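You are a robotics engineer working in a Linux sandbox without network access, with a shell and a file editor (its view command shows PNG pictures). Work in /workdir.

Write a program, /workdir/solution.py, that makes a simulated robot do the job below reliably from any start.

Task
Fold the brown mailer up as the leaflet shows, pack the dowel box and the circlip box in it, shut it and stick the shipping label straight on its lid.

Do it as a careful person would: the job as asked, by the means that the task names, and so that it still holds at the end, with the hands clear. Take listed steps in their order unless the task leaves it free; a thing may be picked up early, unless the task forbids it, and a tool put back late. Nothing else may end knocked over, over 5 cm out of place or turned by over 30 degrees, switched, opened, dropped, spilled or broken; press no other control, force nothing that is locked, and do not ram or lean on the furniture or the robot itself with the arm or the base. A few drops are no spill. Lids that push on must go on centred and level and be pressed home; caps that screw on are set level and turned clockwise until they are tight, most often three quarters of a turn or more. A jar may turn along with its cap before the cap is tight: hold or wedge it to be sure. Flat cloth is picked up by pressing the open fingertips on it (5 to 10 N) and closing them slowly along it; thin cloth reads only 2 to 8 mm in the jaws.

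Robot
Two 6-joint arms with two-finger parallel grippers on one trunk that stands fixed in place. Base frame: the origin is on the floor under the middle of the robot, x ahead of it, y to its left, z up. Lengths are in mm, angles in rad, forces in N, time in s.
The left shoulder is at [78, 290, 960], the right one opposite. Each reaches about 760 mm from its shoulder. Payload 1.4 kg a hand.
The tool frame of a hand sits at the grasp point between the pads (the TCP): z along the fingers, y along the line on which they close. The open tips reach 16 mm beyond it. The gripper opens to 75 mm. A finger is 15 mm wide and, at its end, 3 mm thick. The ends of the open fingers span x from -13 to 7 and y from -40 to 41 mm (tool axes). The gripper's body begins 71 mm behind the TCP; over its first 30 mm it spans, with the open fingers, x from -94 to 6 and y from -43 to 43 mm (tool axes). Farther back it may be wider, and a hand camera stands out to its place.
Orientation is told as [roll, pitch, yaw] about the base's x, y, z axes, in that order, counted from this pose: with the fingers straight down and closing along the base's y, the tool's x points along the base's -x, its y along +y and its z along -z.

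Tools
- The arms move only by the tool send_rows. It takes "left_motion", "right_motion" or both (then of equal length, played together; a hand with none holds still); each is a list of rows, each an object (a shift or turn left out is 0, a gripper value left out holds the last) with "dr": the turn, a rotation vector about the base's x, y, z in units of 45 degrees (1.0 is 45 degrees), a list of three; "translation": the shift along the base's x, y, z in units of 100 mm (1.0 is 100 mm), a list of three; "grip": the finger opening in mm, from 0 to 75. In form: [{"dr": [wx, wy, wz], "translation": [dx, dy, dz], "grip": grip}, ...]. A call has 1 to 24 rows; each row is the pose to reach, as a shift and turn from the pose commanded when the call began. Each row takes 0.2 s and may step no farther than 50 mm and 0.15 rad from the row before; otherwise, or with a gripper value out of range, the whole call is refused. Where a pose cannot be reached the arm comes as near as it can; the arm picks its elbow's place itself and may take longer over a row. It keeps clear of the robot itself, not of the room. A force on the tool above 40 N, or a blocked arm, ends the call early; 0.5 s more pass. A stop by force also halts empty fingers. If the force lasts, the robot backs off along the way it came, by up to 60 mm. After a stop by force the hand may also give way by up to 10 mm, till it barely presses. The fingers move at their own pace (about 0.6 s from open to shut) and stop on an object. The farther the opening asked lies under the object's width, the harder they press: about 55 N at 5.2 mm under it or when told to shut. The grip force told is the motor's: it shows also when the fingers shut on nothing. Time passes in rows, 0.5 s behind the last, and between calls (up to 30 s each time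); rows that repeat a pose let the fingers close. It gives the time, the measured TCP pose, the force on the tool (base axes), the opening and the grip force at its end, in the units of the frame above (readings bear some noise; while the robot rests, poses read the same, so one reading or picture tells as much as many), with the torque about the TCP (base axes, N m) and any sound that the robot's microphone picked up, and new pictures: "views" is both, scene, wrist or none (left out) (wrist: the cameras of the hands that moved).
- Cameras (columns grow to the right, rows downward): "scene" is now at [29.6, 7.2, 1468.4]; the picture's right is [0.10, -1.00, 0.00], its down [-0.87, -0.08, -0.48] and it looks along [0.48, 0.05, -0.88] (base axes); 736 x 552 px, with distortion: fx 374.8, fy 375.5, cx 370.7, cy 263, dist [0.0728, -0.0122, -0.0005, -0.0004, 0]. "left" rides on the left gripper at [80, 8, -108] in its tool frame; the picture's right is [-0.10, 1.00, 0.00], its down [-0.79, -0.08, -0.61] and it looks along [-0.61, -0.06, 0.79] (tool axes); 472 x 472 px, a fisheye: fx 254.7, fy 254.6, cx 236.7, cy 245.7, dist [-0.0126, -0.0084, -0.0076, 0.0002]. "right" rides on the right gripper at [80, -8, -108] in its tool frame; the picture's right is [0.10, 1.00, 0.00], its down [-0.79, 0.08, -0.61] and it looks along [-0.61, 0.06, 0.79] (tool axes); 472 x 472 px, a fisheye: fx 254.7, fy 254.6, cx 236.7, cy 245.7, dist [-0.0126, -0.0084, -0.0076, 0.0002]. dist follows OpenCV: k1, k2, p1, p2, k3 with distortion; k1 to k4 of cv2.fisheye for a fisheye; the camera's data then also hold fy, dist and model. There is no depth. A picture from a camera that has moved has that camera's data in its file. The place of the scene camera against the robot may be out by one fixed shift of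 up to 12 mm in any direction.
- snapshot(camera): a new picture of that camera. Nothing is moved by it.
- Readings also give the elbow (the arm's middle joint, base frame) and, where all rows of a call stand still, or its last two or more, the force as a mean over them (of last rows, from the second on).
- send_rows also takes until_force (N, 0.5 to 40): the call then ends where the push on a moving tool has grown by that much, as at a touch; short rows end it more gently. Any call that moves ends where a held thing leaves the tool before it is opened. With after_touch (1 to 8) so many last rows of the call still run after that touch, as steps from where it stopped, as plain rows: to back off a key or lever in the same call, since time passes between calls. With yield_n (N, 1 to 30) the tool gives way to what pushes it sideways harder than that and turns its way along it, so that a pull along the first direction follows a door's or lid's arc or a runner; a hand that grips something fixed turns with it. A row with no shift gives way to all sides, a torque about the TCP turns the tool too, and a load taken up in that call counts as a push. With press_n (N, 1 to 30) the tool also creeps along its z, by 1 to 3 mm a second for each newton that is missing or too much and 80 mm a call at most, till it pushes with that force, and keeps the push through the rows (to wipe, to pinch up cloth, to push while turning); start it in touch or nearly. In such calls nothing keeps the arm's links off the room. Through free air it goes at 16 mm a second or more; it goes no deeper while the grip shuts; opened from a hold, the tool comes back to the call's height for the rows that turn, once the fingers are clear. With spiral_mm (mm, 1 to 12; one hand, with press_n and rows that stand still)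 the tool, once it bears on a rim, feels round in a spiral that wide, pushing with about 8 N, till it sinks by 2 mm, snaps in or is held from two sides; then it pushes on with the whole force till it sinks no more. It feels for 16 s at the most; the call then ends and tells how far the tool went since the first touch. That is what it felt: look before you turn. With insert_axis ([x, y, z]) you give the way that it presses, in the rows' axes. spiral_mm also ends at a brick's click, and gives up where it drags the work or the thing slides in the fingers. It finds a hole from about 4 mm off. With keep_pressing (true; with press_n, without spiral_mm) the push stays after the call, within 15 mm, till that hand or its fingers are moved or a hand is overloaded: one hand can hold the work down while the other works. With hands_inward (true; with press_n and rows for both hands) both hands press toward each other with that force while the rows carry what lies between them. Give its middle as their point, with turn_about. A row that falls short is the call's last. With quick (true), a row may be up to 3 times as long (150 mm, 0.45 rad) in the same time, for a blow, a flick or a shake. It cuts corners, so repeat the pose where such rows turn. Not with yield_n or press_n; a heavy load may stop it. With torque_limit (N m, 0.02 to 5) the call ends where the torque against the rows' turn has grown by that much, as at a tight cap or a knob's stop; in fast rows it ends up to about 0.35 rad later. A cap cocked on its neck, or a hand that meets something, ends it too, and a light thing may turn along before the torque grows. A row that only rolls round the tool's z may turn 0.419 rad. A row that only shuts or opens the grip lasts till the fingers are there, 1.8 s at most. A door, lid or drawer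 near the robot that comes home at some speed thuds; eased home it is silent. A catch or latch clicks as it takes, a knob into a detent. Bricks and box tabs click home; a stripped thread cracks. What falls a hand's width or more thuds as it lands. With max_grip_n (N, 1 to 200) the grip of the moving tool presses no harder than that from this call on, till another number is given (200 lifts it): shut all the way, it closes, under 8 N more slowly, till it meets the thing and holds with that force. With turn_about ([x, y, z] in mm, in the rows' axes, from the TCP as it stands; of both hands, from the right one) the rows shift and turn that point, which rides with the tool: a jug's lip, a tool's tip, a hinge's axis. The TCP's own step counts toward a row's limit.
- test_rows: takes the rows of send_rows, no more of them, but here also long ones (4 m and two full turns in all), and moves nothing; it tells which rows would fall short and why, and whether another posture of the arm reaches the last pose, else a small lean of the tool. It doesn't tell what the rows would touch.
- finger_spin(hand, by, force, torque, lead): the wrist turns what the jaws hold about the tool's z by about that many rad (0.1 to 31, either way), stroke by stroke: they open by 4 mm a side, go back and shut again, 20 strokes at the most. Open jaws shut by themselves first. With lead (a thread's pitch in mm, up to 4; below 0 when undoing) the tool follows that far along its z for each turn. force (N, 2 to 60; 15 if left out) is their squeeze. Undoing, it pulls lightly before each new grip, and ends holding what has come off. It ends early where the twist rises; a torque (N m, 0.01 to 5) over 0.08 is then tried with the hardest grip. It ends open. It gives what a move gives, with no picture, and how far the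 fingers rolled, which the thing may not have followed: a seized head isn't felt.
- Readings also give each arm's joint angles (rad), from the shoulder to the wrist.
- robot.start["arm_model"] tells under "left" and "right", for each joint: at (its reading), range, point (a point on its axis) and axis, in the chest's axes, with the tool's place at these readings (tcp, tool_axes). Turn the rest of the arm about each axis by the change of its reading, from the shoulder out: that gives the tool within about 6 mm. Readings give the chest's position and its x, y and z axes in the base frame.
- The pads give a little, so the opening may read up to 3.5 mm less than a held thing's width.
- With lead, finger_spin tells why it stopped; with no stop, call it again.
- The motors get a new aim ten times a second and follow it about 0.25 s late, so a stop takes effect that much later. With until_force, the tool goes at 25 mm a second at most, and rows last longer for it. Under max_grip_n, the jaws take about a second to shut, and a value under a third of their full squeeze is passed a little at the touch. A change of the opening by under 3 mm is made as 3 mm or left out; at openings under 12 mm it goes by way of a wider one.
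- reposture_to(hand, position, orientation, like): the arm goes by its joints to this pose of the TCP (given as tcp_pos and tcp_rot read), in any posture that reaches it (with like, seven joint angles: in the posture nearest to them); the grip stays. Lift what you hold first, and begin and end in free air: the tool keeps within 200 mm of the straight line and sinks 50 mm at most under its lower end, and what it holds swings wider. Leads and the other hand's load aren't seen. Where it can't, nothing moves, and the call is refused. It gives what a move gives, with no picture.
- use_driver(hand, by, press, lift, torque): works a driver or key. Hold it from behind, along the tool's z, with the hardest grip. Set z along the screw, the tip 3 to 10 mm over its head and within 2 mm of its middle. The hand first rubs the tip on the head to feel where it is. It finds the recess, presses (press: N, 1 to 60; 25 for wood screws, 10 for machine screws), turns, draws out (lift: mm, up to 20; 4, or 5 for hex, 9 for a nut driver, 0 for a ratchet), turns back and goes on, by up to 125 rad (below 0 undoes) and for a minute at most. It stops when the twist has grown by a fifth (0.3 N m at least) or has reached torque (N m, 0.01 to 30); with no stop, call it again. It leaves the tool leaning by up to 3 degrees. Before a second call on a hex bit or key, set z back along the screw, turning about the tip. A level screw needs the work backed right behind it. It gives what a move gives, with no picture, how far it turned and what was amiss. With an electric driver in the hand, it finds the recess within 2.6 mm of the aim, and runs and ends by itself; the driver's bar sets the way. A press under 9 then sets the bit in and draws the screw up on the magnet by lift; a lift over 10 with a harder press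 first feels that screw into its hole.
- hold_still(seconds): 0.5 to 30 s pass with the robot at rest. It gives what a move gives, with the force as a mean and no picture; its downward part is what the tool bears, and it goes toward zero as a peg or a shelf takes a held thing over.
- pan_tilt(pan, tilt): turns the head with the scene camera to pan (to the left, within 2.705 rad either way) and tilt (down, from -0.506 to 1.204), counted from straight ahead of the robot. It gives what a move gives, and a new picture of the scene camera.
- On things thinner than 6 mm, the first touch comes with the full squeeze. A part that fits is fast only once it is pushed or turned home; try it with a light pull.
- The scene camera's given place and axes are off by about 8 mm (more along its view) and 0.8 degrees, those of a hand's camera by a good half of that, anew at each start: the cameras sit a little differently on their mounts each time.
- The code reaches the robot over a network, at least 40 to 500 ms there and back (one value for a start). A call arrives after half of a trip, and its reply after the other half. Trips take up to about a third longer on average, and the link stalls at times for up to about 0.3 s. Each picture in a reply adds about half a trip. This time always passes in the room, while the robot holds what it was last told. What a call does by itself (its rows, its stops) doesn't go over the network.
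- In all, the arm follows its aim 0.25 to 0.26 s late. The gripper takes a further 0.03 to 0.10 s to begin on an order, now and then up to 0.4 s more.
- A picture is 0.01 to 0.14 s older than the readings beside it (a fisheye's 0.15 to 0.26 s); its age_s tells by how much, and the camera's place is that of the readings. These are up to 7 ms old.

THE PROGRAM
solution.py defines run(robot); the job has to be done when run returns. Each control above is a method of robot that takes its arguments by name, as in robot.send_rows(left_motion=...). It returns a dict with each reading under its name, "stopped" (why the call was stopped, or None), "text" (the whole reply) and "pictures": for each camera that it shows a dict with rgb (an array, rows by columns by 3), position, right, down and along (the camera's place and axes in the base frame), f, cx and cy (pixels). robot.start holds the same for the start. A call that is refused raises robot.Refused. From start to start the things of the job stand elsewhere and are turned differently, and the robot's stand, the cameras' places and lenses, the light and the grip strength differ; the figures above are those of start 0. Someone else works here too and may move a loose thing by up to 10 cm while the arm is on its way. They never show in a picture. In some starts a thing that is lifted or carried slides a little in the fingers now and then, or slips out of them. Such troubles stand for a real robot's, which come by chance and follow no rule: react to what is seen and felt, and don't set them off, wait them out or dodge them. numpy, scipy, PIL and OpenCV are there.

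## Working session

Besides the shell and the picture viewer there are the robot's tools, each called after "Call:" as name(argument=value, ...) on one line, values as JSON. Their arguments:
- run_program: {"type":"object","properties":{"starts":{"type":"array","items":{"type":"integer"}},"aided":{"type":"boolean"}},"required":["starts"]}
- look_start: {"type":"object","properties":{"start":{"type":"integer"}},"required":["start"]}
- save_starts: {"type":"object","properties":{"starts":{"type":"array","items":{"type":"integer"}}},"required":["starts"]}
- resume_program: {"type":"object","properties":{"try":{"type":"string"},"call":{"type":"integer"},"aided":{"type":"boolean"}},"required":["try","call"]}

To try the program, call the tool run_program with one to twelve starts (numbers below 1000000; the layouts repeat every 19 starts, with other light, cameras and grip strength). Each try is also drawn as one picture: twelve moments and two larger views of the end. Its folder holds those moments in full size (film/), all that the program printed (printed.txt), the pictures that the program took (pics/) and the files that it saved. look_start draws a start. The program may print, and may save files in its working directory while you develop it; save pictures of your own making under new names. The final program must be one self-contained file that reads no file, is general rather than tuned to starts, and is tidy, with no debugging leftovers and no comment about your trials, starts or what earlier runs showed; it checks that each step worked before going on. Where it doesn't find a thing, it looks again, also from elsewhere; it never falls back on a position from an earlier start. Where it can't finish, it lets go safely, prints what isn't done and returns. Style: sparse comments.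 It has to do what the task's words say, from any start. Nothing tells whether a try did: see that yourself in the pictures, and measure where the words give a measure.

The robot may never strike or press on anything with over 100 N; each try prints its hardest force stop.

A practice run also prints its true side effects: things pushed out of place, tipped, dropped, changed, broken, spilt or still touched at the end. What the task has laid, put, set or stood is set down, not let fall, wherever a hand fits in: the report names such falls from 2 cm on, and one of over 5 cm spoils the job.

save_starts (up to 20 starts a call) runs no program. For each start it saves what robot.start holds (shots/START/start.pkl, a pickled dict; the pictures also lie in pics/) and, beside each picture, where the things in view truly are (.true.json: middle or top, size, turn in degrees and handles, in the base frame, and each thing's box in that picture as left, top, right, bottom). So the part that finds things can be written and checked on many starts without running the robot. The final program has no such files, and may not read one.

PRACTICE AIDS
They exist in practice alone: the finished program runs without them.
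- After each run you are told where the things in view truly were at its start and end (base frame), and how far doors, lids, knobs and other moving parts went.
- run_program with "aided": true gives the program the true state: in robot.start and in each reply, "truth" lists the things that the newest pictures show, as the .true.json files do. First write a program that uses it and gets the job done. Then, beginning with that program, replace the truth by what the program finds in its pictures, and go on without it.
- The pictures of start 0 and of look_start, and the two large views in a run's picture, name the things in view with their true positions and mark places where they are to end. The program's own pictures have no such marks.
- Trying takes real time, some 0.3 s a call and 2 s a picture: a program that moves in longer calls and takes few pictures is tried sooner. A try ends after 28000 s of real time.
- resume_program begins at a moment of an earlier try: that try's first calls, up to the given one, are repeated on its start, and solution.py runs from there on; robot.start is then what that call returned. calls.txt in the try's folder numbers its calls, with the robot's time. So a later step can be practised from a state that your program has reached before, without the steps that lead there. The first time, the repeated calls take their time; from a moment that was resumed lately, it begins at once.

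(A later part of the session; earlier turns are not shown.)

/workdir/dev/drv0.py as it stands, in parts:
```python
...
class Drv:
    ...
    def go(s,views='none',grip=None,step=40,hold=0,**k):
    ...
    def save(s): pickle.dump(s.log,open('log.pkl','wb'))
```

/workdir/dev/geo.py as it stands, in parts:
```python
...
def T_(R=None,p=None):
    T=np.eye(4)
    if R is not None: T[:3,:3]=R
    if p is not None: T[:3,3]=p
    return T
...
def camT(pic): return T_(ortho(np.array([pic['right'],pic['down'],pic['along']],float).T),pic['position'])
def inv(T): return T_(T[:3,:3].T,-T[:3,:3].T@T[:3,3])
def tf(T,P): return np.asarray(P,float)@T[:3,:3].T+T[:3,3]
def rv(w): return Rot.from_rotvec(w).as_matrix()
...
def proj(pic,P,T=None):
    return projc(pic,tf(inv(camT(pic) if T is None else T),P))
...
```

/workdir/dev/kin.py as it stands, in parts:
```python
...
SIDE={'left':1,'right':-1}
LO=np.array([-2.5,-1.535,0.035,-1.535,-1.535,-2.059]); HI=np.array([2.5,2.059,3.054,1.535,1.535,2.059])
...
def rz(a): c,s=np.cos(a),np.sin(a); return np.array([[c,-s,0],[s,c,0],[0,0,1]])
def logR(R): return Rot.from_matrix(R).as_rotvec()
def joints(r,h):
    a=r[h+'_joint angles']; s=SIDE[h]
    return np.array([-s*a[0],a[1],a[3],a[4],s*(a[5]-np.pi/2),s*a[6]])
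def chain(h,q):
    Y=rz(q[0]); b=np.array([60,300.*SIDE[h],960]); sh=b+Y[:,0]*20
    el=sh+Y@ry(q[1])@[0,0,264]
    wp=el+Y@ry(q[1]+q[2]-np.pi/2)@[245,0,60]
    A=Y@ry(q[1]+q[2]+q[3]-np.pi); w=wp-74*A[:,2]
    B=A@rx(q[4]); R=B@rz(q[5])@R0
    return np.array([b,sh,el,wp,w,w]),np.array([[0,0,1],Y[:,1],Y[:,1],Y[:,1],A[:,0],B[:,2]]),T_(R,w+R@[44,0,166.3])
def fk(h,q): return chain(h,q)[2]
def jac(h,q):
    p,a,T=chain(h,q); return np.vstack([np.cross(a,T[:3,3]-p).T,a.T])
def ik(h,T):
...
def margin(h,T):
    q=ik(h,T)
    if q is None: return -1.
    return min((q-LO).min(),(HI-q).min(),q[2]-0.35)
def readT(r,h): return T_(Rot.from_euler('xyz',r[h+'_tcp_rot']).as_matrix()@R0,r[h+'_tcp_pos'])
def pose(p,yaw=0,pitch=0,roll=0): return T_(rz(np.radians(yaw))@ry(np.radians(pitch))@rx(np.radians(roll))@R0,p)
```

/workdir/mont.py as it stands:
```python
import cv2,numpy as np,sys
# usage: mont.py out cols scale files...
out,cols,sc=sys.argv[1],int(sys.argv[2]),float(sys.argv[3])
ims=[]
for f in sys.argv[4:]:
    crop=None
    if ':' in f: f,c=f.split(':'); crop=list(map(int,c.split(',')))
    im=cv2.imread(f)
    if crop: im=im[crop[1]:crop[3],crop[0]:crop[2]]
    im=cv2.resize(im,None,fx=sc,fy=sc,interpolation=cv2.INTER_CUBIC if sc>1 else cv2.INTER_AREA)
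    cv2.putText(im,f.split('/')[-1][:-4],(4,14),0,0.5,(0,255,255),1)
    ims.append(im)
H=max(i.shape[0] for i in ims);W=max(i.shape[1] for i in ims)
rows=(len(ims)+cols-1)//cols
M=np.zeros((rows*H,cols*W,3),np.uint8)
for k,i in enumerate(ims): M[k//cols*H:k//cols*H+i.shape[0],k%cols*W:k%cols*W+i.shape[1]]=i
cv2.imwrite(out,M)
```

Call:
run_program(starts=[0])

```text
start 0: the program ran to its end; ended at 187 s after 57 calls; force stops 0; side effects: none; picture: runs/003_start0/film.png
truly, at the start (base frame, mm): brown mailer middle [323.0, 43.0, 741.0], turned -91.0 degrees; dowel box middle [564.0, -256.0, 748.0], turned -102.0 degrees; brown mailer inside top [327.0, 42.0, 743.0], turned -91.0 degrees; circlip box middle [464.0, -216.0, 749.0], turned -3.0 degrees; shipping label middle [511.0, 326.0, 815.0], turned -60.0 degrees; brown mailer left outer wall middle [325.0, 162.0, 741.0], turned to -0.0 degrees (shut 90.0, open 0.0); brown mailer left wall top middle [326.0, 195.0, 741.0], turned to 0.0 degrees (shut 90.0, open 0.0); brown mailer left front ear middle [242.0, 153.0, 741.0], turned to -0.0 degrees (shut 90.0, open 0.0); brown mailer left inner wall middle [326.0, 229.0, 741.0], turned to 0.0 degrees (shut 90.0, open 0.0); brown mailer left back ear middle [408.0, 150.0, 741.0], turned to 0.0 degrees (shut 90.0, open 0.0); brown mailer front wall middle [239.0, 44.0, 741.0], turned to 0.0 degrees (shut 90.0, open 0.0); brown mailer back wall middle [408.0, 41.0, 741.0], turned to -0.0 degrees (shut 90.0, open 0.0); brown mailer left lid wing middle [493.0, 139.0, 741.0], turned to 0.0 degrees (shut 90.0, open 0.0); brown mailer lid middle [491.0, 40.0, 741.0], turned to -0.0 degrees (shut 90.0, open 0.0); brown mailer right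 front ear middle [238.0, -65.0, 741.0], turned to -0.0 degrees (shut 90.0, open 0.0); brown mailer right outer wall middle [321.0, -76.0, 741.0], turned to -0.0 degrees (shut 90.0, open 0.0)
truly, at the end (base frame, mm): brown mailer middle [323.0, 43.0, 741.0], turned -91.0 degrees; dowel box middle [564.0, -256.0, 748.0], turned -102.0 degrees; brown mailer inside top [327.0, 42.0, 743.0], turned -91.0 degrees; circlip box middle [464.0, -216.0, 749.0], turned -3.0 degrees; shipping label middle [511.0, 326.0, 815.0], turned -60.0 degrees; lead boot middle [249.0, 545.0, 749.0], turned -90.0 degrees; lead boot middle [249.0, 600.0, 749.0], turned -90.0 degrees; ignition lead middle [400.0, 539.0, 745.0]; lead boot middle [249.0, 655.0, 749.0], turned -90.0 degrees; ignition lead middle [400.0, 594.0, 745.0]; brown mailer left inner wall middle [326.0, 229.0, 741.0], turned to 0.0 degrees (shut 90.0, open 0.0); ignition lead middle [400.0, 649.0, 745.0]; brown mailer left wall top middle [326.0, 195.0, 741.0], turned to 0.0 degrees (shut 90.0, open 0.0); label feeder middle [549.0, 348.0, 777.0], turned -60.0 degrees; brown mailer left front ear middle [242.0, 153.0, 741.0], turned to -0.0 degrees (shut 90.0, open 0.0); brown mailer left outer wall middle [325.0, 162.0, 741.0], turned to -0.0 degrees (shut 90.0, open 0.0)
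truly, parts that move: brown mailer left outer wall turns from 90 (shut) to 0 (open) degrees: -0 at the start, -0 to -0 on the way, -0 at the end; brown mailer left wall top turns from 90 (shut) to 0 (open) degrees: 0 at the start, 0 to 0 on the way, 0 at the end; brown mailer left front ear turns from 90 (shut) to 0 (open) degrees: -0 at the start, -0 to -0 on the way, -0 at the end; brown mailer left inner wall turns from 90 (shut) to 0 (open) degrees: 0 at the start, 0 to 0 on the way, 0 at the end; brown mailer left back ear turns from 90 (shut) to 0 (open) degrees: 0 at the start, 0 to 0 on the way, 0 at the end; brown mailer front wall turns from 90 (shut) to 0 (open) degrees: 0 at the start, 0 to 0 on the way, 0 at the end; brown mailer back wall turns from 90 (shut) to 0 (open) degrees: -0 at the start, -0 to -0 on the way, -0 at the end; brown mailer left lid wing turns from 90 (shut) to 0 (open) degrees: 0 at the start, 0 to 0 on the way, 0 at the end
```

```bash
cd /workdir; cat > dev/flat.py <<'E'
from kin import *
from scipy.optimize import least_squares
from scipy.ndimage import map_coordinates
EDGES=[[(10,-114.5),(85,-114.5)],[(85,-113.5),(110,-112.5),(135,-98),(135,-61.5)],[(137,-55.5),(149.5,-55.5)],[(150,-51),(215.5,-48.5)],[(215.5,-17),(215.5,0)],[(215.5,0),(215.5,17)],[(215.5,48.5),(150,51)],[(149.5,55.5),(137,55.5)],[(135,61.5),(135,98),(110,112.5),(94,113)],[(100,127),(115,143),(129.5,163),(129.5,195),(79,214)],[(74,222),(74,255),(68.5,267.5),(56,273),(0,273)]]
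def samples():
    P=[];N=[]
    for e in EDGES:
        e=np.array(e,float)
        for a,b in zip(e[:-1],e[1:]):
            L=np.linalg.norm(b-a); t=(b-a)/L; n=np.array([t[1],-t[0]])
            for s in np.linspace(3,L-3,max(2,int(L/4))):
                p=a+t*s; P+=[p,p*[-1,1]]; N+=[n,n*[-1,1]]
    z=np.zeros(len(P)); return np.c_[P,z+3],np.c_[N,z]
P,N=samples()
def fitflat(pic,T,rngs=(30,20,12,8,5,4)):
    im=pic['rgb'].astype(np.float32); card=cv2.GaussianBlur((im[...,0]-im[...,2]),(0,0),0.7); lum=cv2.GaussianBlur(im.mean(-1),(0,0),.7)
    for rng in rngs:
        low=((T[:3,3]-P)*N).sum(1)>0
        PP=P-np.outer(low,[0,0,0])
        s=np.linspace(-rng,rng,41)
        uv=proj(pic,PP[:,None]+N[:,None]*s[None,:,None],T); v=map_coordinates(card,[uv[...,1],uv[...,0]],order=1,cval=99)
        hi=v[:,:20].max(1); lo=v[:,20:].min(1)
        g=v[:,:-4]-v[:,4:]; k=g.argmax(1); ok=(hi>35)&(hi<98)&(lo<15)&(k>0)&(k<36)
        w=np.maximum(g-0.5*g.max(1)[:,None],0)*(abs(np.arange(37)-k[:,None])<9)+1e-9
        off=(w*s[2:-2]).sum(1)/w.sum(1)
        uv0=proj(pic,PP+N*off[:,None],T)
        t=proj(pic,PP+N*off[:,None]+np.cross(N,[0,0,1]),T)-uv0; n=np.c_[t[:,1],-t[:,0]]; n/=np.linalg.norm(n,axis=1)[:,None]
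        f=lambda x:(((proj(pic,PP,T@T_(rv(x[:3]),x[3:]))-uv0)*n).sum(1))[ok]
        r=least_squares(f,np.zeros(6),loss='cauchy',f_scale=rng/8,x_scale=[.01]*3+[2]*3)
        T=T@T_(rv(r.x[:3]),r.x[3:])
    return T,r.jac.T@r.jac,(abs(r.fun)<1).sum(),np.median(abs(r.fun))
E
cat > /tmp/a.py <<'E'
import sys; sys.path.insert(0,'/workdir/dev')
from flat import *
import pickle
np.set_printoptions(precision=2,suppress=True,linewidth=200)
F=T_(rz(np.radians(-91)),[323,43,740])
L=pickle.load(open('runs/003_start0/log.pkl','rb'))
out=[]
for e in L:
    r=e['r']
    for h in SIDE:
        if h in r['pictures']:
            pic=r['pictures'][h]; q=joints(r,h)
            T,H,n,m=fitflat(pic,inv(F)@camT(pic))
            D=(F@T)@inv(camT(pic))
            qc=ik(h,e['cmd'][h]); W=np.r_[r[h+'_force'],np.array(r[h+'_moment'])*1000]
            print(h[0],n,round(m,2),np.degrees(logR(D[:3,:3])),((F@T)[:3,3]-pic['position']).round(1),'fk',np.linalg.norm(fk(h,q)[:3,3]-r[h+'_tcp_pos']).round(1),'dq',np.degrees(q-qc).round(1),'tau',jac(h,q).T@W/1000)
            out.append(dict(h=h,q=q,T=F@T,H=H,n=n,C=inv(readT(r,h))@camT(pic),qc=qc,W=W,Tr=readT(r,h)))
pickle.dump(out,open('/tmp/cal.pkl','wb'))
E
python3 /tmp/a.py
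```

```text
l 130 0.22 [ 1.01 -2.16 -5.55] [  6.9 -13.    3.4] fk 0.5 dq [ 0.3 -0.4  0.2  0.1 -0.3  0.1] tau [0.18 0.3  0.6  0.38 0.04 0.03]
l 120 0.27 [ 1.35 -1.14 -5.98] [-10.4   2.7   1.7] fk 0.3 dq [-0.2  0.3 -0.   0.1 -0.2 -0.1] tau [ 0.13 -0.12  0.48  0.47  0.03 -0.06]
l 265 0.26 [ 1.01 -3.35 -5.44] [ 5.9 -1.7 -2.2] fk 0.3 dq [-0.3 -0.2  1.  -0.8  0.3  0.3] tau [-0.32 -0.01 -0.05 -0.04 -0.14  0.02]
l 153 0.28 [ 1.6  -0.81 -5.14] [-3.4  2.2 -1.8] fk 0.2 dq [ 0.2 -0.5  0.4 -0.1 -0.3 -0.3] tau [ 0.48  0.25  0.6   0.54  0.13 -0.06]
l 197 0.32 [ 2.37 -2.84 -4.67] [  3.2 -12.7   7.9] fk 0.1 dq [-0.5  0.   0.3 -0.4  0.5  0.5] tau [ 0.08  0.21  0.15  0.05  0.03 -0.02]
l 180 0.24 [-0.26 -4.66 -5.46] [ -0.3   2.8 -10.7] fk 0.4 dq [-0.2 -0.2 -0.1  0.   0.5 -0.6] tau [-0.07 -0.04 -0.01  0.   -0.02 -0.03]
l 220 0.26 [ 1.62 -2.63 -4.98] [ 5.5 -9.5  5.5] fk 0.2 dq [ 0.2  0.5 -0.4  0.2 -0.1  0.2] tau [-0.16 -0.25 -0.58 -0.35 -0.05 -0.06]
l 249 0.28 [-0.42 -3.78 -5.69] [-13.1   2.1  -5.6] fk 0.5 dq [ 0.   0.5 -0.4  0.4  0.2 -0.7] tau [ 0.03 -0.04 -0.01  0.01  0.04 -0.03]
l 191 0.3 [-1.44 -2.28 -5.41] [  7.2 -14.8  -0.6] fk 0.4 dq [-0.1  0.5 -0.3  0.2 -0.1  0.6] tau [0.2  0.25 0.27 0.13 0.06 0.02]
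l 206 0.22 [ 0.91 -1.72 -5.37] [ 5.2 -1.2 -0.9] fk 0.3 dq [ 0.  -0.3  0.6 -0.4 -0.1 -0.2] tau [ 0.28  0.16  0.08 -0.01  0.1   0.01]
l 209 0.31 [ 1.63 -3.89 -4.43] [ 8.2 -8.   5.3] fk 0.4 dq [-0.4 -0.   0.1  0.   0.6  0.6] tau [ 0.1  -0.22 -0.77 -0.49  0.02 -0.06]
l 134 0.2 [ 0.19 -4.25 -5.16] [ 8.5 -8.9  2.3] fk 0.5 dq [ 0.1 -0.4  0.   0.3  0.4 -0.2] tau [-0.05  0.17  0.52  0.31 -0.02  0.01]
l 167 0.37 [ 2.37 -4.27 -4.21] [ 7.3 -7.4  6.7] fk 0.3 dq [ 0.2  0.8 -0.5  0.5 -0.2 -0.1] tau [-0.09 -0.06 -0.37 -0.2  -0.04 -0.04]
l 222 0.31 [ 0.35 -1.9  -5.64] [ 8.3 -7.5 -0.3] fk 0.6 dq [ 0.  -0.3  0.1  0.1 -0.1  0. ] tau [ 0.05 -0.04 -0.39 -0.33  0.06 -0.09]
l 153 0.42 [-0.15 -1.7  -5.53] [  4.  -17.3   2.3] fk 0.4 dq [-0.2 -0.4  0.4 -0.4  0.3  0. ] tau [-0.34  0.35  0.52  0.32 -0.17  0.05]
l 233 0.31 [-0.76 -3.33 -5.8 ] [  7.4 -16.    2.1] fk 0.4 dq [-0.   0.3 -0.5  0.2  0.4 -0.7] tau [-0.27 -0.22 -0.73 -0.54 -0.13 -0.1 ]
l 221 0.26 [ 0.46 -4.9  -5.02] [ 2.8  0.4 -8.4] fk 0.7 dq [-0.1  0.2 -0.3  0.2 -0.2 -0.2] tau [-0.38  0.09  0.36  0.21 -0.13  0.  ]
l 169 0.4 [ 0.82 -0.45 -5.21] [  3.9 -15.8   1.2] fk 0.2 dq [ 0.1  0.5 -0.5  0.3 -0.3  0.3] tau [-0.11 -0.4  -0.69 -0.38  0.08 -0.08]
l 210 0.35 [ 1.88 -2.65 -5.01] [  3.5 -15.5   7.4] fk 0.4 dq [-0.4  0.1 -0.1  0.4  0.4 -0. ] tau [-0.07 -0.13 -0.63 -0.42  0.01 -0.07]
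l 165 0.28 [ 2.25 -4.52 -3.98] [ 6.2 -9.5  9.1] fk 0.2 dq [-0.3 -0.5 -0.4  0.8  0.3 -0.3] tau [-0.07 -0.26 -0.26 -0.12 -0.03 -0.01]
l 209 0.22 [ 1.3  -3.05 -5.74] [-10.1   2.4  -5.6] fk 0.3 dq [-0.2 -0.1  0.1 -0.   0.3 -0.3] tau [ 0.    0.19  0.3   0.15  0.07 -0.02]
l 114 0.25 [ 2.77 -0.95 -4.75] [-9.5  1.1 -2.1] fk 0.3 dq [ 0.2 -0.6  0.6  0.1 -0.2 -0.3] tau [ 0.1  -0.09  0.56  0.41  0.07 -0.06]
l 107 0.23 [ 3.16 -3.32 -3.97] [ 0.6 -0.9 -2.1] fk 0.3 dq [-0.4 -0.3  0.4 -0.1  0.3  0.3] tau [ 0.02 -0.39 -0.31 -0.1   0.03  0.06]
l 186 0.33 [-0.68 -3.24 -5.43] [  7.9 -14.    2.4] fk 0.5 dq [ 0.  -0.2  0.2 -0.3 -0.2  0.4] tau [0.25 0.27 0.39 0.23 0.08 0.04]
l 203 0.22 [ 0.96 -3.83 -5.25] [-11.9   1.3  -6.4] fk 0.8 dq [ 0.3  0.7 -0.5  0.4 -0.5 -0.6] tau [ 0.13  0.27 -0.06 -0.17  0.1   0.01]
l 153 0.29 [ 1.29 -3.54 -4.84] [ 8.2 -8.   4.2] fk 0.2 dq [ 0.2  0.4 -0.1  0.   0.2  0.3] tau [-0.26 -0.14 -0.28 -0.17 -0.11  0.01]
r 205 0.37 [-1.17 -2.86 -0.28] [-3.7  3.4 14.4] fk 0.2 dq [ 0.1 -0.3  0.5 -0.  -0.2 -0.6] tau [-0.23  0.14  0.53  0.36 -0.07 -0.08]
r 211 0.31 [-2.41 -3.13  1.44] [2.4 3.2 7.3] fk 0.4 dq [ 0.2 -0.3 -0.   0.1 -0.1  0.1] tau [ 0.3   0.7   1.    0.57 -0.03 -0.08]
r 246 0.21 [-2.43 -4.05  0.15] [-10.2   6.2  -2.7] fk 0.1 dq [-0.3  0.2  0.1 -0.1  0.4  0.2] tau [-0.61 -0.1  -0.37 -0.26 -0.23 -0.01]
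r 198 0.27 [-0.95 -4.55  0.59] [-9.6  5.2 -3.6] fk 0.1 dq [-0.2 -0.5  0.8 -0.6  0.2 -0.5] tau [ 0.11  0.07  0.2   0.16  0.08 -0.04]
r 184 0.37 [-2.48 -2.37  0.28] [-1.6 -2.7  5. ] fk 0.7 dq [ 0.1 -0.3  0.2 -0.2 -0.2 -0.4] tau [ 0.25 -0.16  0.12  0.16  0.15 -0.05]
r 160 0.17 [ 0.12 -4.43  0.27] [-10.7   5.5  -1.9] fk 0.6 dq [-0.3 -0.9  1.3 -0.4  0.2  0.3] tau [-0.08  0.66  1.    0.7   0.04  0.06]
r 148 0.28 [-1.57 -2.73 -0.4 ] [-0.9 -1.6  9.6] fk 0.8 dq [ 0.6 -0.  -0.1 -0.3 -0.7 -0.5] tau [-0.01 -0.16 -0.5  -0.26 -0.02  0.02]
r 205 0.3 [-0.77 -4.54  0.42] [-12.3   8.4  -2.1] fk 0.2 dq [-0.2 -0.6  0.6 -0.1  0.1  0.1] tau [0.16 0.47 0.57 0.4  0.04 0.01]
r 193 0.26 [-0.6  -4.16  0.15] [-7.4  3.9  3.9] fk 0.3 dq [-0.4  0.2  0.   0.  -0.2 -0.1] tau [ 0.16  0.01 -0.31 -0.29  0.06  0.  ]
r 169 0.19 [-1.78 -4.59  0.47] [-10.9   6.5  -2.8] fk 0.4 dq [-0.1  0.3 -0.1  0.2 -0.1  0.3] tau [0.07 0.05 0.12 0.08 0.01 0.03]
r 222 0.24 [ 0.67 -4.01  0.7 ] [-10.6   7.9   7.3] fk 0.2 dq [-0.1  0.4 -0.2  0.1  0.2 -0.4] tau [ 0.01 -0.45 -0.48 -0.14 -0.1   0.04]
r 237 0.38 [-1.48 -3.2  -0.32] [-5.1  1.1  9.4] fk 0.6 dq [ 0.1  0.2 -0.1  0.1 -0.2  0.3] tau [-0.02 -0.47 -0.76 -0.37  0.01  0.05]
r 186 0.21 [-2.05 -4.45  0.53] [-11.6   8.7  -2.7] fk 0.6 dq [ 0.1 -0.1 -0.1  0.2 -0.3  0.2] tau [ 0.06  0.09  0.18  0.12 -0.    0.05]
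r 180 0.24 [-0.97 -4.21  0.42] [-7.2  2.8 -2.1] fk 0.6 dq [-0.4  0.  -0.3  0.2 -0.3 -0.3] tau [-0.06 -0.32 -0.51 -0.27 -0.   -0.04]
r 200 0.24 [-1.67 -4.29  0.12] [-12.6   6.6  -4. ] fk 0.5 dq [ 0.2 -0.3  0.1 -0.2 -0.   0.1] tau [-0.15  0.05 -0.41 -0.43 -0.04 -0.07]
r 255 0.35 [-1.97 -2.56  0.04] [-3.6  2.9 10.7] fk 0.4 dq [ 0.3  0.1  0.   0.1 -0.4 -0.5] tau [-0.24  0.36  0.16 -0.05 -0.12  0.01]
r 166 0.24 [-1.62 -3.47  1.27] [ 3.1  7.3 10.7] fk 0.3 dq [-0.4 -0.5  0.4 -0.5  0.3 -0.5] tau [-0.24  0.42  0.51  0.25 -0.16 -0.07]
r 228 0.24 [-0.   -4.31  0.48] [-9.   4.2 -0.5] fk 0.4 dq [-0.1 -0.7  0.6 -0.4  0.2  0.2] tau [0.12 0.07 0.3  0.27 0.06 0.02]
r 175 0.33 [-2.46 -1.91  0.94] [1.7 1.8 8.3] fk 0.2 dq [ 0.1 -0.5  0.6 -0.5 -0.4 -0.3] tau [ 0.54  0.24  0.29  0.14  0.1  -0.02]
r 197 0.29 [-2.1  -2.47 -0.44] [-1.6 -3.5 10. ] fk 0.4 dq [-0.4  0.4 -0.7  0.8  0.5  0.6] tau [-0.26  0.08  0.01 -0.03 -0.12  0.04]
r 138 0.34 [-0.58 -2.52 -0.83] [-7.5 -0.7 10.8] fk 0.5 dq [-0.4 -0.8  0.5  0.7  0.5  0.2] tau [-0.18 -0.24 -0.04  0.02 -0.06  0.03]
r 196 0.31 [ 0.03 -3.2  -0.68] [-7.9  1.3  7.5] fk 0.3 dq [-0.3 -0.   0.7 -0.3  0.2  0.1] tau [-0.25  0.22  0.34  0.15 -0.08  0.03]
r 205 0.25 [-1.03 -4.49  0.8 ] [-10.8   6.3  -2.2] fk 0.4 dq [ 0.  -0.4  0.5 -0.2 -0.2  0.2] tau [-0.4   0.17  0.34  0.26 -0.23  0.08]
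r 251 0.36 [-0.75 -3.41 -0.06] [-7.6  5.9  9.3] fk 0.8 dq [-0.2  0.7 -0.6  0.3 -0.3 -0.6] tau [ 0.09 -0.41 -0.92 -0.61  0.02  0.04]
r 196 0.43 [-2.05 -2.39 -0.49] [-2.1 -1.6 11.1] fk 0.2 dq [ 0.4 -0.2 -0.6  0.6 -0.4 -0.4] tau [-0.12 -0.32 -0.37 -0.15 -0.02 -0.01]
r 202 0.43 [-1.71 -2.91  0.08] [-1.7  3.2 11.7] fk 0.8 dq [-0.4 -1.1  1.6 -0.7  0.2  0.3] tau [-0.24  0.14  0.13  0.04 -0.1   0.01]
```

```bash
cd /workdir; cat > /tmp/b.py <<'E'
import sys; sys.path.insert(0,'/workdir/dev')
from flat import *
import pickle
np.set_printoptions(precision=2,suppress=True,linewidth=200)
D=pickle.load(open('/tmp/cal.pkl','rb'))
def grav(h,q):
    p,a,T=chain(h,q)
    coms=[((p[1]+p[2])/2,1.2,1),((p[2]+p[3])/2,0.85,2),((p[3]+p[4])/2,.4,3),(p[4],.35,4),(tf(T,[-40,0,-100]),.55,5)]
    return np.array([sum(np.cross(c-p[j],[0,0,-9.81*m])@a[j] for c,m,k in coms if k>=j) for j in range(6)])/1000
for h in SIDE:
    E=[d for d in D if d['h']==h]
    C=T_(Rot.from_matrix([d['C'][:3,:3] for d in E]).mean().as_matrix(),np.mean([d['C'][:3,3] for d in E],0))
    print(h,C[:3,3],np.std([d['C'][:3,3] for d in E],0))
    qp=None
    for d in E:
        d['g']=grav(h,d['q']); d['dir']=np.sign(d['q']-qp) if qp is not None else np.zeros(6); qp=d['q']
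        d['L']=np.linalg.cholesky(d['H']).T
    for name,use in [('off',[]),('off+mount',['m']),('+grav',['m','g']),('+gsign',['m','g','s']),('+dir',['m','g','d']),('+all',['m','g','d','s']),('+scale',['m','g','k']),('+harm',['m','g','h','d']),('+dq',['m','g','e'])]:
        def pred(x,d):
            x=x.reshape(-1,6); q=d['q']+x[0]*.05
            if 'g' in use: q=q+x[3]*d['g']*.005
            if 's' in use: q=q+x[4]*np.tanh(d['g']/.05)*.005
            if 'd' in use: q=q+x[5]*d['dir']*.005
            if 'k' in use: q=q+x[6]*d['q']*.01
            if 'h' in use: q=q+x[6]*np.sin(d['q'])*.01+x[7]*np.cos(d['q'])*.01
            if 'e' in use: q=q+x[6]*(d['q']-d['qc'])*.3
            T=T_(rz(x[2,0]*.005),[x[2,1],x[2,2],0])@d['Tr']@inv(fk(h,d['q']))@fk(h,q)@C
            if 'm' in use: T=T@T_(rv(x[1,:3]*.007),x[1,3:]*3)
            return T
        def err(x):
            o=[]
            for d in E:
                X=inv(d['T'])@pred(x,d); o.append(np.r_[logR(X[:3,:3])*200,X[:3,3]])
            return np.array(o)
        r=least_squares(lambda x:np.r_[err(x).ravel(),x*.5],np.zeros(48))
        e=err(r.x); x=r.x.reshape(-1,6)
        tip=np.array([tf(pred(r.x,d)@inv(C),[0,0,16])-tf(d['T']@inv(C),[0,0,16]) for d in E])
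        print(name,'rms deg',np.degrees(e[:,:3].std(0)/200),'mm',e[:,3:].std(0),'tip',tip.std(0))
        if name in('+all','+grav','+dq','+harm'): print(x[:8][abs(x[:8]).sum(1)>1e-6])
E
python3 /tmp/b.py
```

```text
left [  79.9     7.8  -108.55] [0.33 0.29 0.15]
off rms deg [0.29 0.22 0.23] mm [0.98 1.48 1.13] tip [1.91 1.89 1.13]
off+mount rms deg [0.29 0.23 0.23] mm [0.93 1.21 0.89] tip [0.83 0.85 0.85]
+grav rms deg [0.27 0.21 0.2 ] mm [0.89 1.13 0.83] tip [0.63 0.82 0.78]
[[-0.28 -0.39  0.04 -0.49  0.55 -1.86]
 [-0.15 -0.27  0.19 -0.18  0.36  1.04]
 [ 1.79 -2.39 -6.32  0.    0.    0.  ]
 [ 0.    0.25  0.23  2.61  2.72  0.03]]
+gsign rms deg [0.25 0.22 0.2 ] mm [0.86 1.12 0.74] tip [0.61 0.75 0.76]
+dir rms deg [0.26 0.18 0.16] mm [0.8  1.17 0.64] tip [0.57 0.69 0.74]
+all rms deg [0.24 0.19 0.16] mm [0.76 1.16 0.56] tip [0.54 0.61 0.73]
[[-0.29 -0.32  0.06 -0.48  0.55 -1.85]
 [-0.23 -0.3   0.18 -0.22  0.44  0.97]
 [ 2.01 -2.5  -6.14  0.   -0.    0.  ]
 [ 0.    0.24 -0.01  1.26 -0.69 -0.01]
 [-0.   -0.03  0.01  0.51  0.6  -0.23]
 [-0.33 -0.06  0.04  0.1  -0.36 -0.48]]
+scale rms deg [0.26 0.21 0.18] mm [0.88 1.08 0.77] tip [0.64 0.76 0.72]
+harm rms deg [0.24 0.19 0.17] mm [0.75 1.14 0.57] tip [0.62 0.6  0.7 ]
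[[-0.22  0.13  0.04 -0.73  0.57 -1.86]
 [-0.23 -0.26  0.21 -0.21  0.51  0.91]
 [ 1.82 -2.41 -6.31  0.   -0.   -0.  ]
 [-0.   -0.26  0.29  1.3   0.1  -0.02]
 [-0.35 -0.04  0.14  0.11 -0.37 -0.48]
 [ 0.23  0.88 -0.09  0.23 -0.64  0.05]
 [-0.17 -1.17  0.39  1.4  -0.11  0.11]]
+dq rms deg [0.26 0.2  0.17] mm [0.75 1.12 0.72] tip [0.6  0.62 0.76]
[[-0.29 -0.34 -0.01 -0.49  0.56 -1.84]
 [-0.24 -0.27  0.19 -0.18  0.37  0.99]
 [ 1.8  -2.36 -6.07  0.    0.    0.  ]
 [ 0.    0.21  0.27  2.5   2.28  0.01]
 [ 1.46 -0.2  -0.1   0.17  1.08  1.17]]
right [  79.63   -7.63 -107.58] [0.41 0.25 0.22]
off rms deg [0.3  0.26 0.26] mm [2.02 1.67 1.67] tip [2.11 2.24 1.  ]
off+mount rms deg [0.17 0.24 0.23] mm [0.89 1.07 0.91] tip [1.01 0.82 1.05]
+grav rms deg [0.17 0.2  0.23] mm [0.78 0.72 0.89] tip [0.88 0.72 0.78]
[[ 0.73 -0.42  0.03 -0.66 -1.36 -0.27]
 [-1.3   0.62  0.71 -0.46  0.45 -1.95]
 [-2.25 -1.94  1.95 -0.   -0.    0.  ]
 [-0.    0.4   0.14  2.91  1.23 -0.1 ]]
+gsign rms deg [0.18 0.2  0.21] mm [0.76 0.72 0.85] tip [0.82 0.73 0.77]
+dir rms deg [0.16 0.18 0.2 ] mm [0.74 0.75 0.82] tip [0.78 0.68 0.8 ]
+all rms deg [0.17 0.18 0.19] mm [0.73 0.75 0.79] tip [0.74 0.69 0.79]
[[ 0.74 -0.36 -0.01 -0.67 -1.35 -0.26]
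 [-1.3   0.56  0.66 -0.45  0.54 -2.08]
 [-2.45 -2.07  2.01 -0.    0.   -0.  ]
 [-0.    0.38  0.15  2.04 -0.37 -0.05]
 [-0.   -0.04 -0.    0.28  0.39 -1.05]
 [-0.24 -0.06 -0.05 -0.19 -0.21 -0.26]]
+scale rms deg [0.17 0.19 0.21] mm [0.8  0.71 0.87] tip [0.87 0.68 0.78]
+harm rms deg [0.16 0.18 0.18] mm [0.72 0.74 0.8 ] tip [0.77 0.61 0.78]
[[ 0.81 -0.37 -0.28 -0.61 -1.11 -0.28]
 [-1.35  0.52  0.62 -0.45  0.58 -2.12]
 [-2.81 -2.27  1.77  0.   -0.   -0.  ]
 [ 0.    0.46  0.35  1.72  0.02 -0.08]
 [-0.22 -0.05 -0.05 -0.13 -0.21 -0.39]
 [-0.41 -0.26  0.54 -0.31 -0.68  0.16]
 [ 0.08  0.23 -0.15  0.28 -1.16  0.16]]
+dq rms deg [0.16 0.18 0.18] mm [0.77 0.72 0.73] tip [0.73 0.69 0.73]
[[ 0.75 -0.41 -0.   -0.65 -1.35 -0.27]
 [-1.33  0.61  0.69 -0.43  0.51 -2.07]
 [-2.37 -2.01  1.89  0.   -0.    0.  ]
 [-0.    0.45  0.11  2.77  1.18 -0.08]
 [ 1.14  0.53  0.2   0.53  0.4   0.94]]
```

```bash
cd /workdir; cat >> dev/kin.py <<'E'
def grav(h,q):
    p,a,T=chain(h,q)
    c=np.array([(p[1]+p[2])/2,(p[2]+p[3])/2,(p[3]+p[4])/2,p[4],tf(T,[-40,0,-100])]); m=np.array([1.2,.85,.4,.35,.55])
    return np.array([0]+[np.cross(((c[j-1:]-p[j])*m[j-1:,None]).sum(0),[0,0,-9.81e-3])@a[j] for j in range(1,6)])
FLEX=np.array([1.5,1.5,1.5,12,12,12])*1e-3
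E
cat > /tmp/b.py <<'E'
import sys; sys.path.insert(0,'/workdir/dev')
from flat import *
import pickle
np.set_printoptions(precision=2,suppress=True,linewidth=200)
D=pickle.load(open('/tmp/cal.pkl','rb'))
out={}
for h in SIDE:
    E=[d for d in D if d['h']==h]
    C=T_(Rot.from_matrix([d['C'][:3,:3] for d in E]).mean().as_matrix(),np.mean([d['C'][:3,3] for d in E],0))
    def pred(x,d):
        x=x.reshape(-1,6); q=d['q']+x[0]*.05+FLEX*grav(h,d['q'])
        return T_(None,x[2,:3]*3)@fk(h,q)@C@T_(rv(x[1,:3]*.007),x[1,3:]*3)
    def err(x):
        o=[]
        for d in E:
            X=inv(d['T'])@pred(x,d); o.append(np.r_[logR(X[:3,:3])*200,X[:3,3]])
        return np.array(o)
    r=least_squares(lambda x:np.r_[err(x).ravel(),x],np.zeros(18)); x=r.x.reshape(-1,6)
    print(h,err(r.x).std(0),np.degrees(x[0]*.05),np.degrees(x[1,:3]*.007),x[1,3:]*3,x[2,:3]*3)
    out[h]=dict(off=x[0]*.05,base=x[2,:3]*3,C=C@T_(rv(x[1,:3]*.007),x[1,3:]*3))
pickle.dump(out,open('dev/cal0.pkl','wb'))
E
python3 /tmp/b.py
cat >> dev/drv0.py <<'E'
CAL=pickle.load(open('/workdir/dev/cal0.pkl','rb'))
def true(h,q):
    c=CAL[h]; return T_(None,c['base'])@fk(h,q+c['off']+FLEX*grav(h,q))
def nominal(h,T):
    c=CAL[h]; q=ik(h,T_(None,-c['base'])@T)
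    assert q is not None,('unreach',h,T[:3,3])
    q=q-c['off']-FLEX*grav(h,q)
    if min((q-LO).min(),(HI-q).min())<0: print('LIMIT',h,T[:3,3].round(),q.round(2))
    return fk(h,q)
def tipped(T,y=0): return T@T_(None,[0,-y,-16])
def tgo(d,**k):
    for h in SIDE:
        if h in k: k[h]=[nominal(h,T) for T in (k[h] if isinstance(k[h],list) else [k[h]])]
    return d.go(**k)
def now(d,h): return true(h,joints(d.r,h))
np.set_printoptions(precision=1,suppress=True,linewidth=200)
E
cat > solution.py <<'E'
import sys; sys.path.insert(0,'/workdir/dev')
from drv0 import *
def run(robot):
    d=Drv(robot)
    park={'left':pose([250,450,1000]),'right':pose([250,-450,1000])}
    d.go(**park)
    d.go(right=pose([300,-200,1000],60,-40))
    for k,(roll,g) in enumerate([(0,75),(0,0),(90,0),(90,75),(-90,75)]):
        T=pose([270,60,1150],70,-75)@T_(rz(np.radians(roll)))
        T=T_(T[:3,:3],np.array([230,-40,1130])+T[:3,:3]@[44,0,100])
        print(margin('right',T))
        if k==4: tgo(d,right=pose([270,60,1150],70,-75))
        tgo(d,right=T,grip=g,views='scene',hold=2)
    tgo(d,right=pose([300,-200,1000],60,-40),grip=0)
    h='right'
    for yaw,pitch,roll in [(30,0,0),(30,-15,0),(30,-30,0),(30,-45,0),(30,-60,0),(30,15,0),(30,30,0),(30,0,20),(30,0,40),(30,0,-20),(30,0,-40),(30,-30,30)]:
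        P=lambda z:tipped(pose([330,-270,z],yaw,pitch,roll))
        tgo(d,right=[P(800),P(765)])
        for z in(734,728):
            tgo(d,right=P(z),step=6,hold=2)
            print(pitch,roll,tf(now(d,h),[0,0,16]),d.r[h+'_force'])
        tgo(d,right=P(800))
    d.save()
E
```

```text
left [0.98 0.73 0.7  0.9  1.1  0.81] [-0.21 -1.4   0.15 -1.35  1.58 -5.39] [-0.05 -0.13  0.06] [-0.41  1.37  2.8 ] [-4.86 -6.63 -1.  ]
right [0.58 0.65 0.79 0.81 0.72 0.82] [ 1.44 -0.86  0.02 -2.09 -3.88 -0.78] [-0.53  0.23  0.27] [-1.38  1.28 -5.72] [-5.44  1.4   1.38]
```

Call:
run_program(starts=[0])

```text
start 0: the program ran to its end; ended at 112 s after 57 calls; force stops 3, the hardest at 46 N; side effects: none; picture: runs/004_start0/film.png
truly, at the start (base frame, mm): brown mailer middle [323.0, 43.0, 741.0], turned -91.0 degrees; dowel box middle [564.0, -256.0, 748.0], turned -102.0 degrees; brown mailer inside top [327.0, 42.0, 743.0], turned -91.0 degrees; circlip box middle [464.0, -216.0, 749.0], turned -3.0 degrees; shipping label middle [511.0, 326.0, 815.0], turned -60.0 degrees; brown mailer left outer wall middle [325.0, 162.0, 741.0], turned to -0.0 degrees (shut 90.0, open 0.0); brown mailer left wall top middle [326.0, 195.0, 741.0], turned to 0.0 degrees (shut 90.0, open 0.0); brown mailer left front ear middle [242.0, 153.0, 741.0], turned to -0.0 degrees (shut 90.0, open 0.0); brown mailer left inner wall middle [326.0, 229.0, 741.0], turned to 0.0 degrees (shut 90.0, open 0.0); brown mailer left back ear middle [408.0, 150.0, 741.0], turned to 0.0 degrees (shut 90.0, open 0.0); brown mailer front wall middle [239.0, 44.0, 741.0], turned to 0.0 degrees (shut 90.0, open 0.0); brown mailer back wall middle [408.0, 41.0, 741.0], turned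 to -0.0 degrees (shut 90.0, open 0.0); brown mailer left lid wing middle [493.0, 139.0, 741.0], turned to 0.0 degrees (shut 90.0, open 0.0); brown mailer lid middle [491.0, 40.0, 741.0], turned to -0.0 degrees (shut 90.0, open 0.0); brown mailer right front ear middle [238.0, -65.0, 741.0], turned to -0.0 degrees (shut 90.0, open 0.0); brown mailer right outer wall middle [321.0, -76.0, 741.0], turned to -0.0 degrees (shut 90.0, open 0.0)
truly, at the end (base frame, mm): brown mailer middle [323.0, 43.0, 741.0], turned -91.0 degrees; dowel box middle [564.0, -256.0, 748.0], turned -102.0 degrees; brown mailer inside top [327.0, 42.0, 743.0], turned -91.0 degrees; circlip box middle [464.0, -216.0, 749.0], turned -3.0 degrees; shipping label middle [511.0, 326.0, 815.0], turned -60.0 degrees; brown mailer right inner wall middle [320.0, -144.0, 741.0], turned to 0.0 degrees (shut 90.0, open 0.0); brown mailer right wall top middle [321.0, -110.0, 741.0], turned to 0.0 degrees (shut 90.0, open 0.0); brown mailer right outer wall middle [321.0, -76.0, 741.0], turned to -0.0 degrees (shut 90.0, open 0.0); brown mailer right back ear middle [404.0, -68.0, 741.0], turned to 0.0 degrees (shut 90.0, open 0.0); brown mailer right front ear middle [238.0, -65.0, 741.0], turned to -0.0 degrees (shut 90.0, open 0.0); lead boot middle [249.0, 545.0, 749.0], turned -90.0 degrees; brown mailer right lid wing middle [489.0, -60.0, 741.0], turned to 0.0 degrees (shut 90.0, open 0.0); lead boot middle [249.0, 600.0, 749.0], turned -90.0 degrees; ignition lead middle [400.0, 539.0, 745.0]; lead boot middle [249.0, 655.0, 749.0], turned -90.0 degrees; ignition lead middle [400.0, 594.0, 745.0]
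truly, parts that move: brown mailer left outer wall turns from 90 (shut) to 0 (open) degrees: -0 at the start, -0 to -0 on the way, -0 at the end; brown mailer left wall top turns from 90 (shut) to 0 (open) degrees: 0 at the start, 0 to 0 on the way, 0 at the end; brown mailer left front ear turns from 90 (shut) to 0 (open) degrees: -0 at the start, -0 to -0 on the way, -0 at the end; brown mailer left inner wall turns from 90 (shut) to 0 (open) degrees: 0 at the start, 0 to 0 on the way, 0 at the end; brown mailer left back ear turns from 90 (shut) to 0 (open) degrees: 0 at the start, 0 to 0 on the way, 0 at the end; brown mailer front wall turns from 90 (shut) to 0 (open) degrees: 0 at the start, 0 to 0 on the way, 0 at the end; brown mailer back wall turns from 90 (shut) to 0 (open) degrees: -0 at the start, -0 to -0 on the way, -0 at the end; brown mailer left lid wing turns from 90 (shut) to 0 (open) degrees: 0 at the start, 0 to 0 on the way, 0 at the end
, 3.0]
LIMIT right [ 318. -277.  736.] [-0.3  0.9  3.  -1.6  0.7  0.5]
28 !! ['stops so far: 2, the hardest at 46 N']
-60 0 [ 331.9 -275.7  762.3] [5.0, 1.1, 36.9]
29 !! ['right hand out of reach, approached as far as the arm can: row 1 (row 1: joint 3 at its end (1 is at the shoulder); short by 25.0 mm and 0.0 rad)', 'stops so far: 2, the hardest at 46 N']
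30 !! ['stops so far: 3, the hardest at 46 N', 'stopped in row 11 (right hand): the force on the tool passed its limit at 40 N (the readings are from after the stop); the commanded pose is now the measured one']
31 !! ['stops so far: 3, the hardest at 46 N']
15 0 [ 330.4 -277.   740.8] [0.0, 1.2, 17.4]
32 !! ['stops so far: 3, the hardest at 46 N']
15 0 [ 330.3 -277.3  740.9] [1.0, 2.3, 20.6]
33 !! ['stops so far: 3, the hardest at 46 N']
34 !! ['stops so far: 3, the hardest at 46 N']
35 !! ['stops so far: 3, the hardest at 46 N']
30 0 [ 329.2 -276.9  744.5] [-1.7, -1.8, 14.2]
36 !! ['stops so far: 3, the hardest at 46 N']
30 0 [ 329.2 -277.1  744.4] [-2.0, -0.5, 17.5]
37 !! ['stops so far: 3, the hardest at 46 N']
38 !! ['stops so far: 3, the hardest at 46 N']
39 !! ['stops so far: 3, the hardest at 46 N']
0 20 [ 332.  -277.1  739.8] [0.1, -1.9, 18.6]
40 !! ['stops so far: 3, the hardest at 46 N']
0 20 [ 332.5 -276.2  739.8] [1.6, -2.2, 23.0]
41 !! ['stops so far: 3, the hardest at 46 N']
42 !! ['stops so far: 3, the hardest at 46 N']
43 !! ['stops so far: 3, the hardest at 46 N']
0 40 [ 330.1 -276.4  739.6] [2.1, -3.3, 13.5]
44 !! ['stops so far: 3, the hardest at 46 N']
0 40 [ 330.1 -276.9  739.4] [3.0, -4.1, 15.1]
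45 !! ['stops so far: 3, the hardest at 46 N']
46 !! ['stops so far: 3, the hardest at 46 N']
47 !! ['stops so far: 3, the hardest at 46 N']
0 -20 [ 330.6 -277.2  741. ] [-8.5, 7.0, 27.7]
48 !! ['stops so far: 3, the hardest at 46 N']
0 -20 [ 329.7 -278.   739.7] [-8.0, 8.6, 32.7]
49 !! ['stops so far: 3, the hardest at 46 N']
50 !! ['stops so far: 3, the hardest at 46 N']
51 !! ['stops so far: 3, the hardest at 46 N']
0 -40 [ 328.5 -276.8  741.4] [-9.6, 11.2, 22.2]
52 !! ['stops so far: 3, the hardest at 46 N']
0 -40 [ 328.5 -276.7  741.3] [-11.5, 13.5, 27.0]
53 !! ['stops so far: 3, the hardest at 46 N']
54 !! ['stops so far: 3, the hardest at 46 N']
55 !! ['stops so far: 3, the hardest at 46 N']
-30 30 [ 329.3 -275.1  742.6] [-6.1, -11.5, 28.3]
56 !! ['stops so far: 3, the hardest at 46 N']
-30 30 [ 329.2 -275.4  742.3] [-6.2, -15.0, 32.3]
57 !! ['stops so far: 3, the hardest at 46 N']
```

```bash
cd /workdir; grep -v "'stops so far: [0-9], the hardest at 46 N'\]$" runs/004_start0/printed.txt | head -40 | cut -c1-250; P=runs/004_start0/pics; ls $P | grep png; python3 mont.py v/a.png 3 1.6 $(for f in $P/00[1-9]_scene.png; do echo $f:180,40,560,420; done)
```

```text
0.7275951208030427
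0.7275951208030427
0.5649339194146497
0.5649339194146497
0.4114734269955578
0 0 [ 332.1 -269.8  740.4] [-0.9, 0.0, 6.4]
0 0 [ 332.1 -269.6  740.4] [-0.2, 0.0, 11.0]
-15 0 [ 331.7 -271.   742.2] [-2.9, -0.1, 11.5]
-15 0 [ 331.3 -271.   741.7] [-5.8, -0.2, 18.8]
19 !! ['stops so far: 1, the hardest at 40 N', 'stopped in row 6 (right hand): the force on the tool passed its limit at 40 N (the readings are from after the stop); the commanded pose is now the measured one']
-30 0 [ 330.3 -270.6  743.9] [0.7, 0.4, -0.7]
20 !! ['stops so far: 1, the hardest at 40 N']
-30 0 [ 330.8 -270.2  743.7] [-5.9, -1.1, 14.7]
21 !! ['stops so far: 1, the hardest at 40 N']
22 !! ['stops so far: 1, the hardest at 40 N']
23 !! ['stops so far: 1, the hardest at 40 N']
-45 0 [ 332.  -271.   746.2] [-0.8, -0.4, 0.9]
24 !! ['stops so far: 1, the hardest at 40 N']
-45 0 [ 331.9 -270.1  745.3] [-9.4, -3.9, 17.0]
25 !! ['stops so far: 1, the hardest at 40 N']
26 !! ['stops so far: 1, the hardest at 40 N']
LIMIT right [ 318. -277.  742.] [-0.3  0.9  3.  -1.6  0.7  0.5]
27 !! ['stops so far: 2, the hardest at 46 N', 'stopped in row 7 (right hand): the force on the tool passed its limit at 46 N (the readings are from after the stop); the commanded pose is now the measured one']
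-60 0 [ 330.7 -275.4  762.6] [-0.4, 1.0, 3.0]
LIMIT right [ 318. -277.  736.] [-0.3  0.9  3.  -1.6  0.7  0.5]
-60 0 [ 331.9 -275.7  762.3] [5.0, 1.1, 36.9]
30 !! ['stops so far: 3, the hardest at 46 N', 'stopped in row 11 (right hand): the force on the tool passed its limit at 40 N (the readings are from after the stop); the commanded pose is now the measured one']
15 0 [ 330.4 -277.   740.8] [0.0, 1.2, 17.4]
15 0 [ 330.3 -277.3  740.9] [1.0, 2.3, 20.6]
30 0 [ 329.2 -276.9  744.5] [-1.7, -1.8, 14.2]
30 0 [ 329.2 -277.1  744.4] [-2.0, -0.5, 17.5]
0 20 [ 332.  -277.1  739.8] [0.1, -1.9, 18.6]
0 20 [ 332.5 -276.2  739.8] [1.6, -2.2, 23.0]
0 40 [ 330.1 -276.4  739.6] [2.1, -3.3, 13.5]
0 40 [ 330.1 -276.9  739.4] [3.0, -4.1, 15.1]
0 -20 [ 330.6 -277.2  741. ] [-8.5, 7.0, 27.7]
0 -20 [ 329.7 -278.   739.7] [-8.0, 8.6, 32.7]
0 -40 [ 328.5 -276.8  741.4] [-9.6, 11.2, 22.2]
0 -40 [ 328.5 -276.7  741.3] [-11.5, 13.5, 27.0]
-30 30 [ 329.3 -275.1  742.6] [-6.1, -11.5, 28.3]
000_left.png
000_right.png
000_scene.png
003_scene.png
004_scene.png
005_scene.png
006_scene.png
008_scene.png
```

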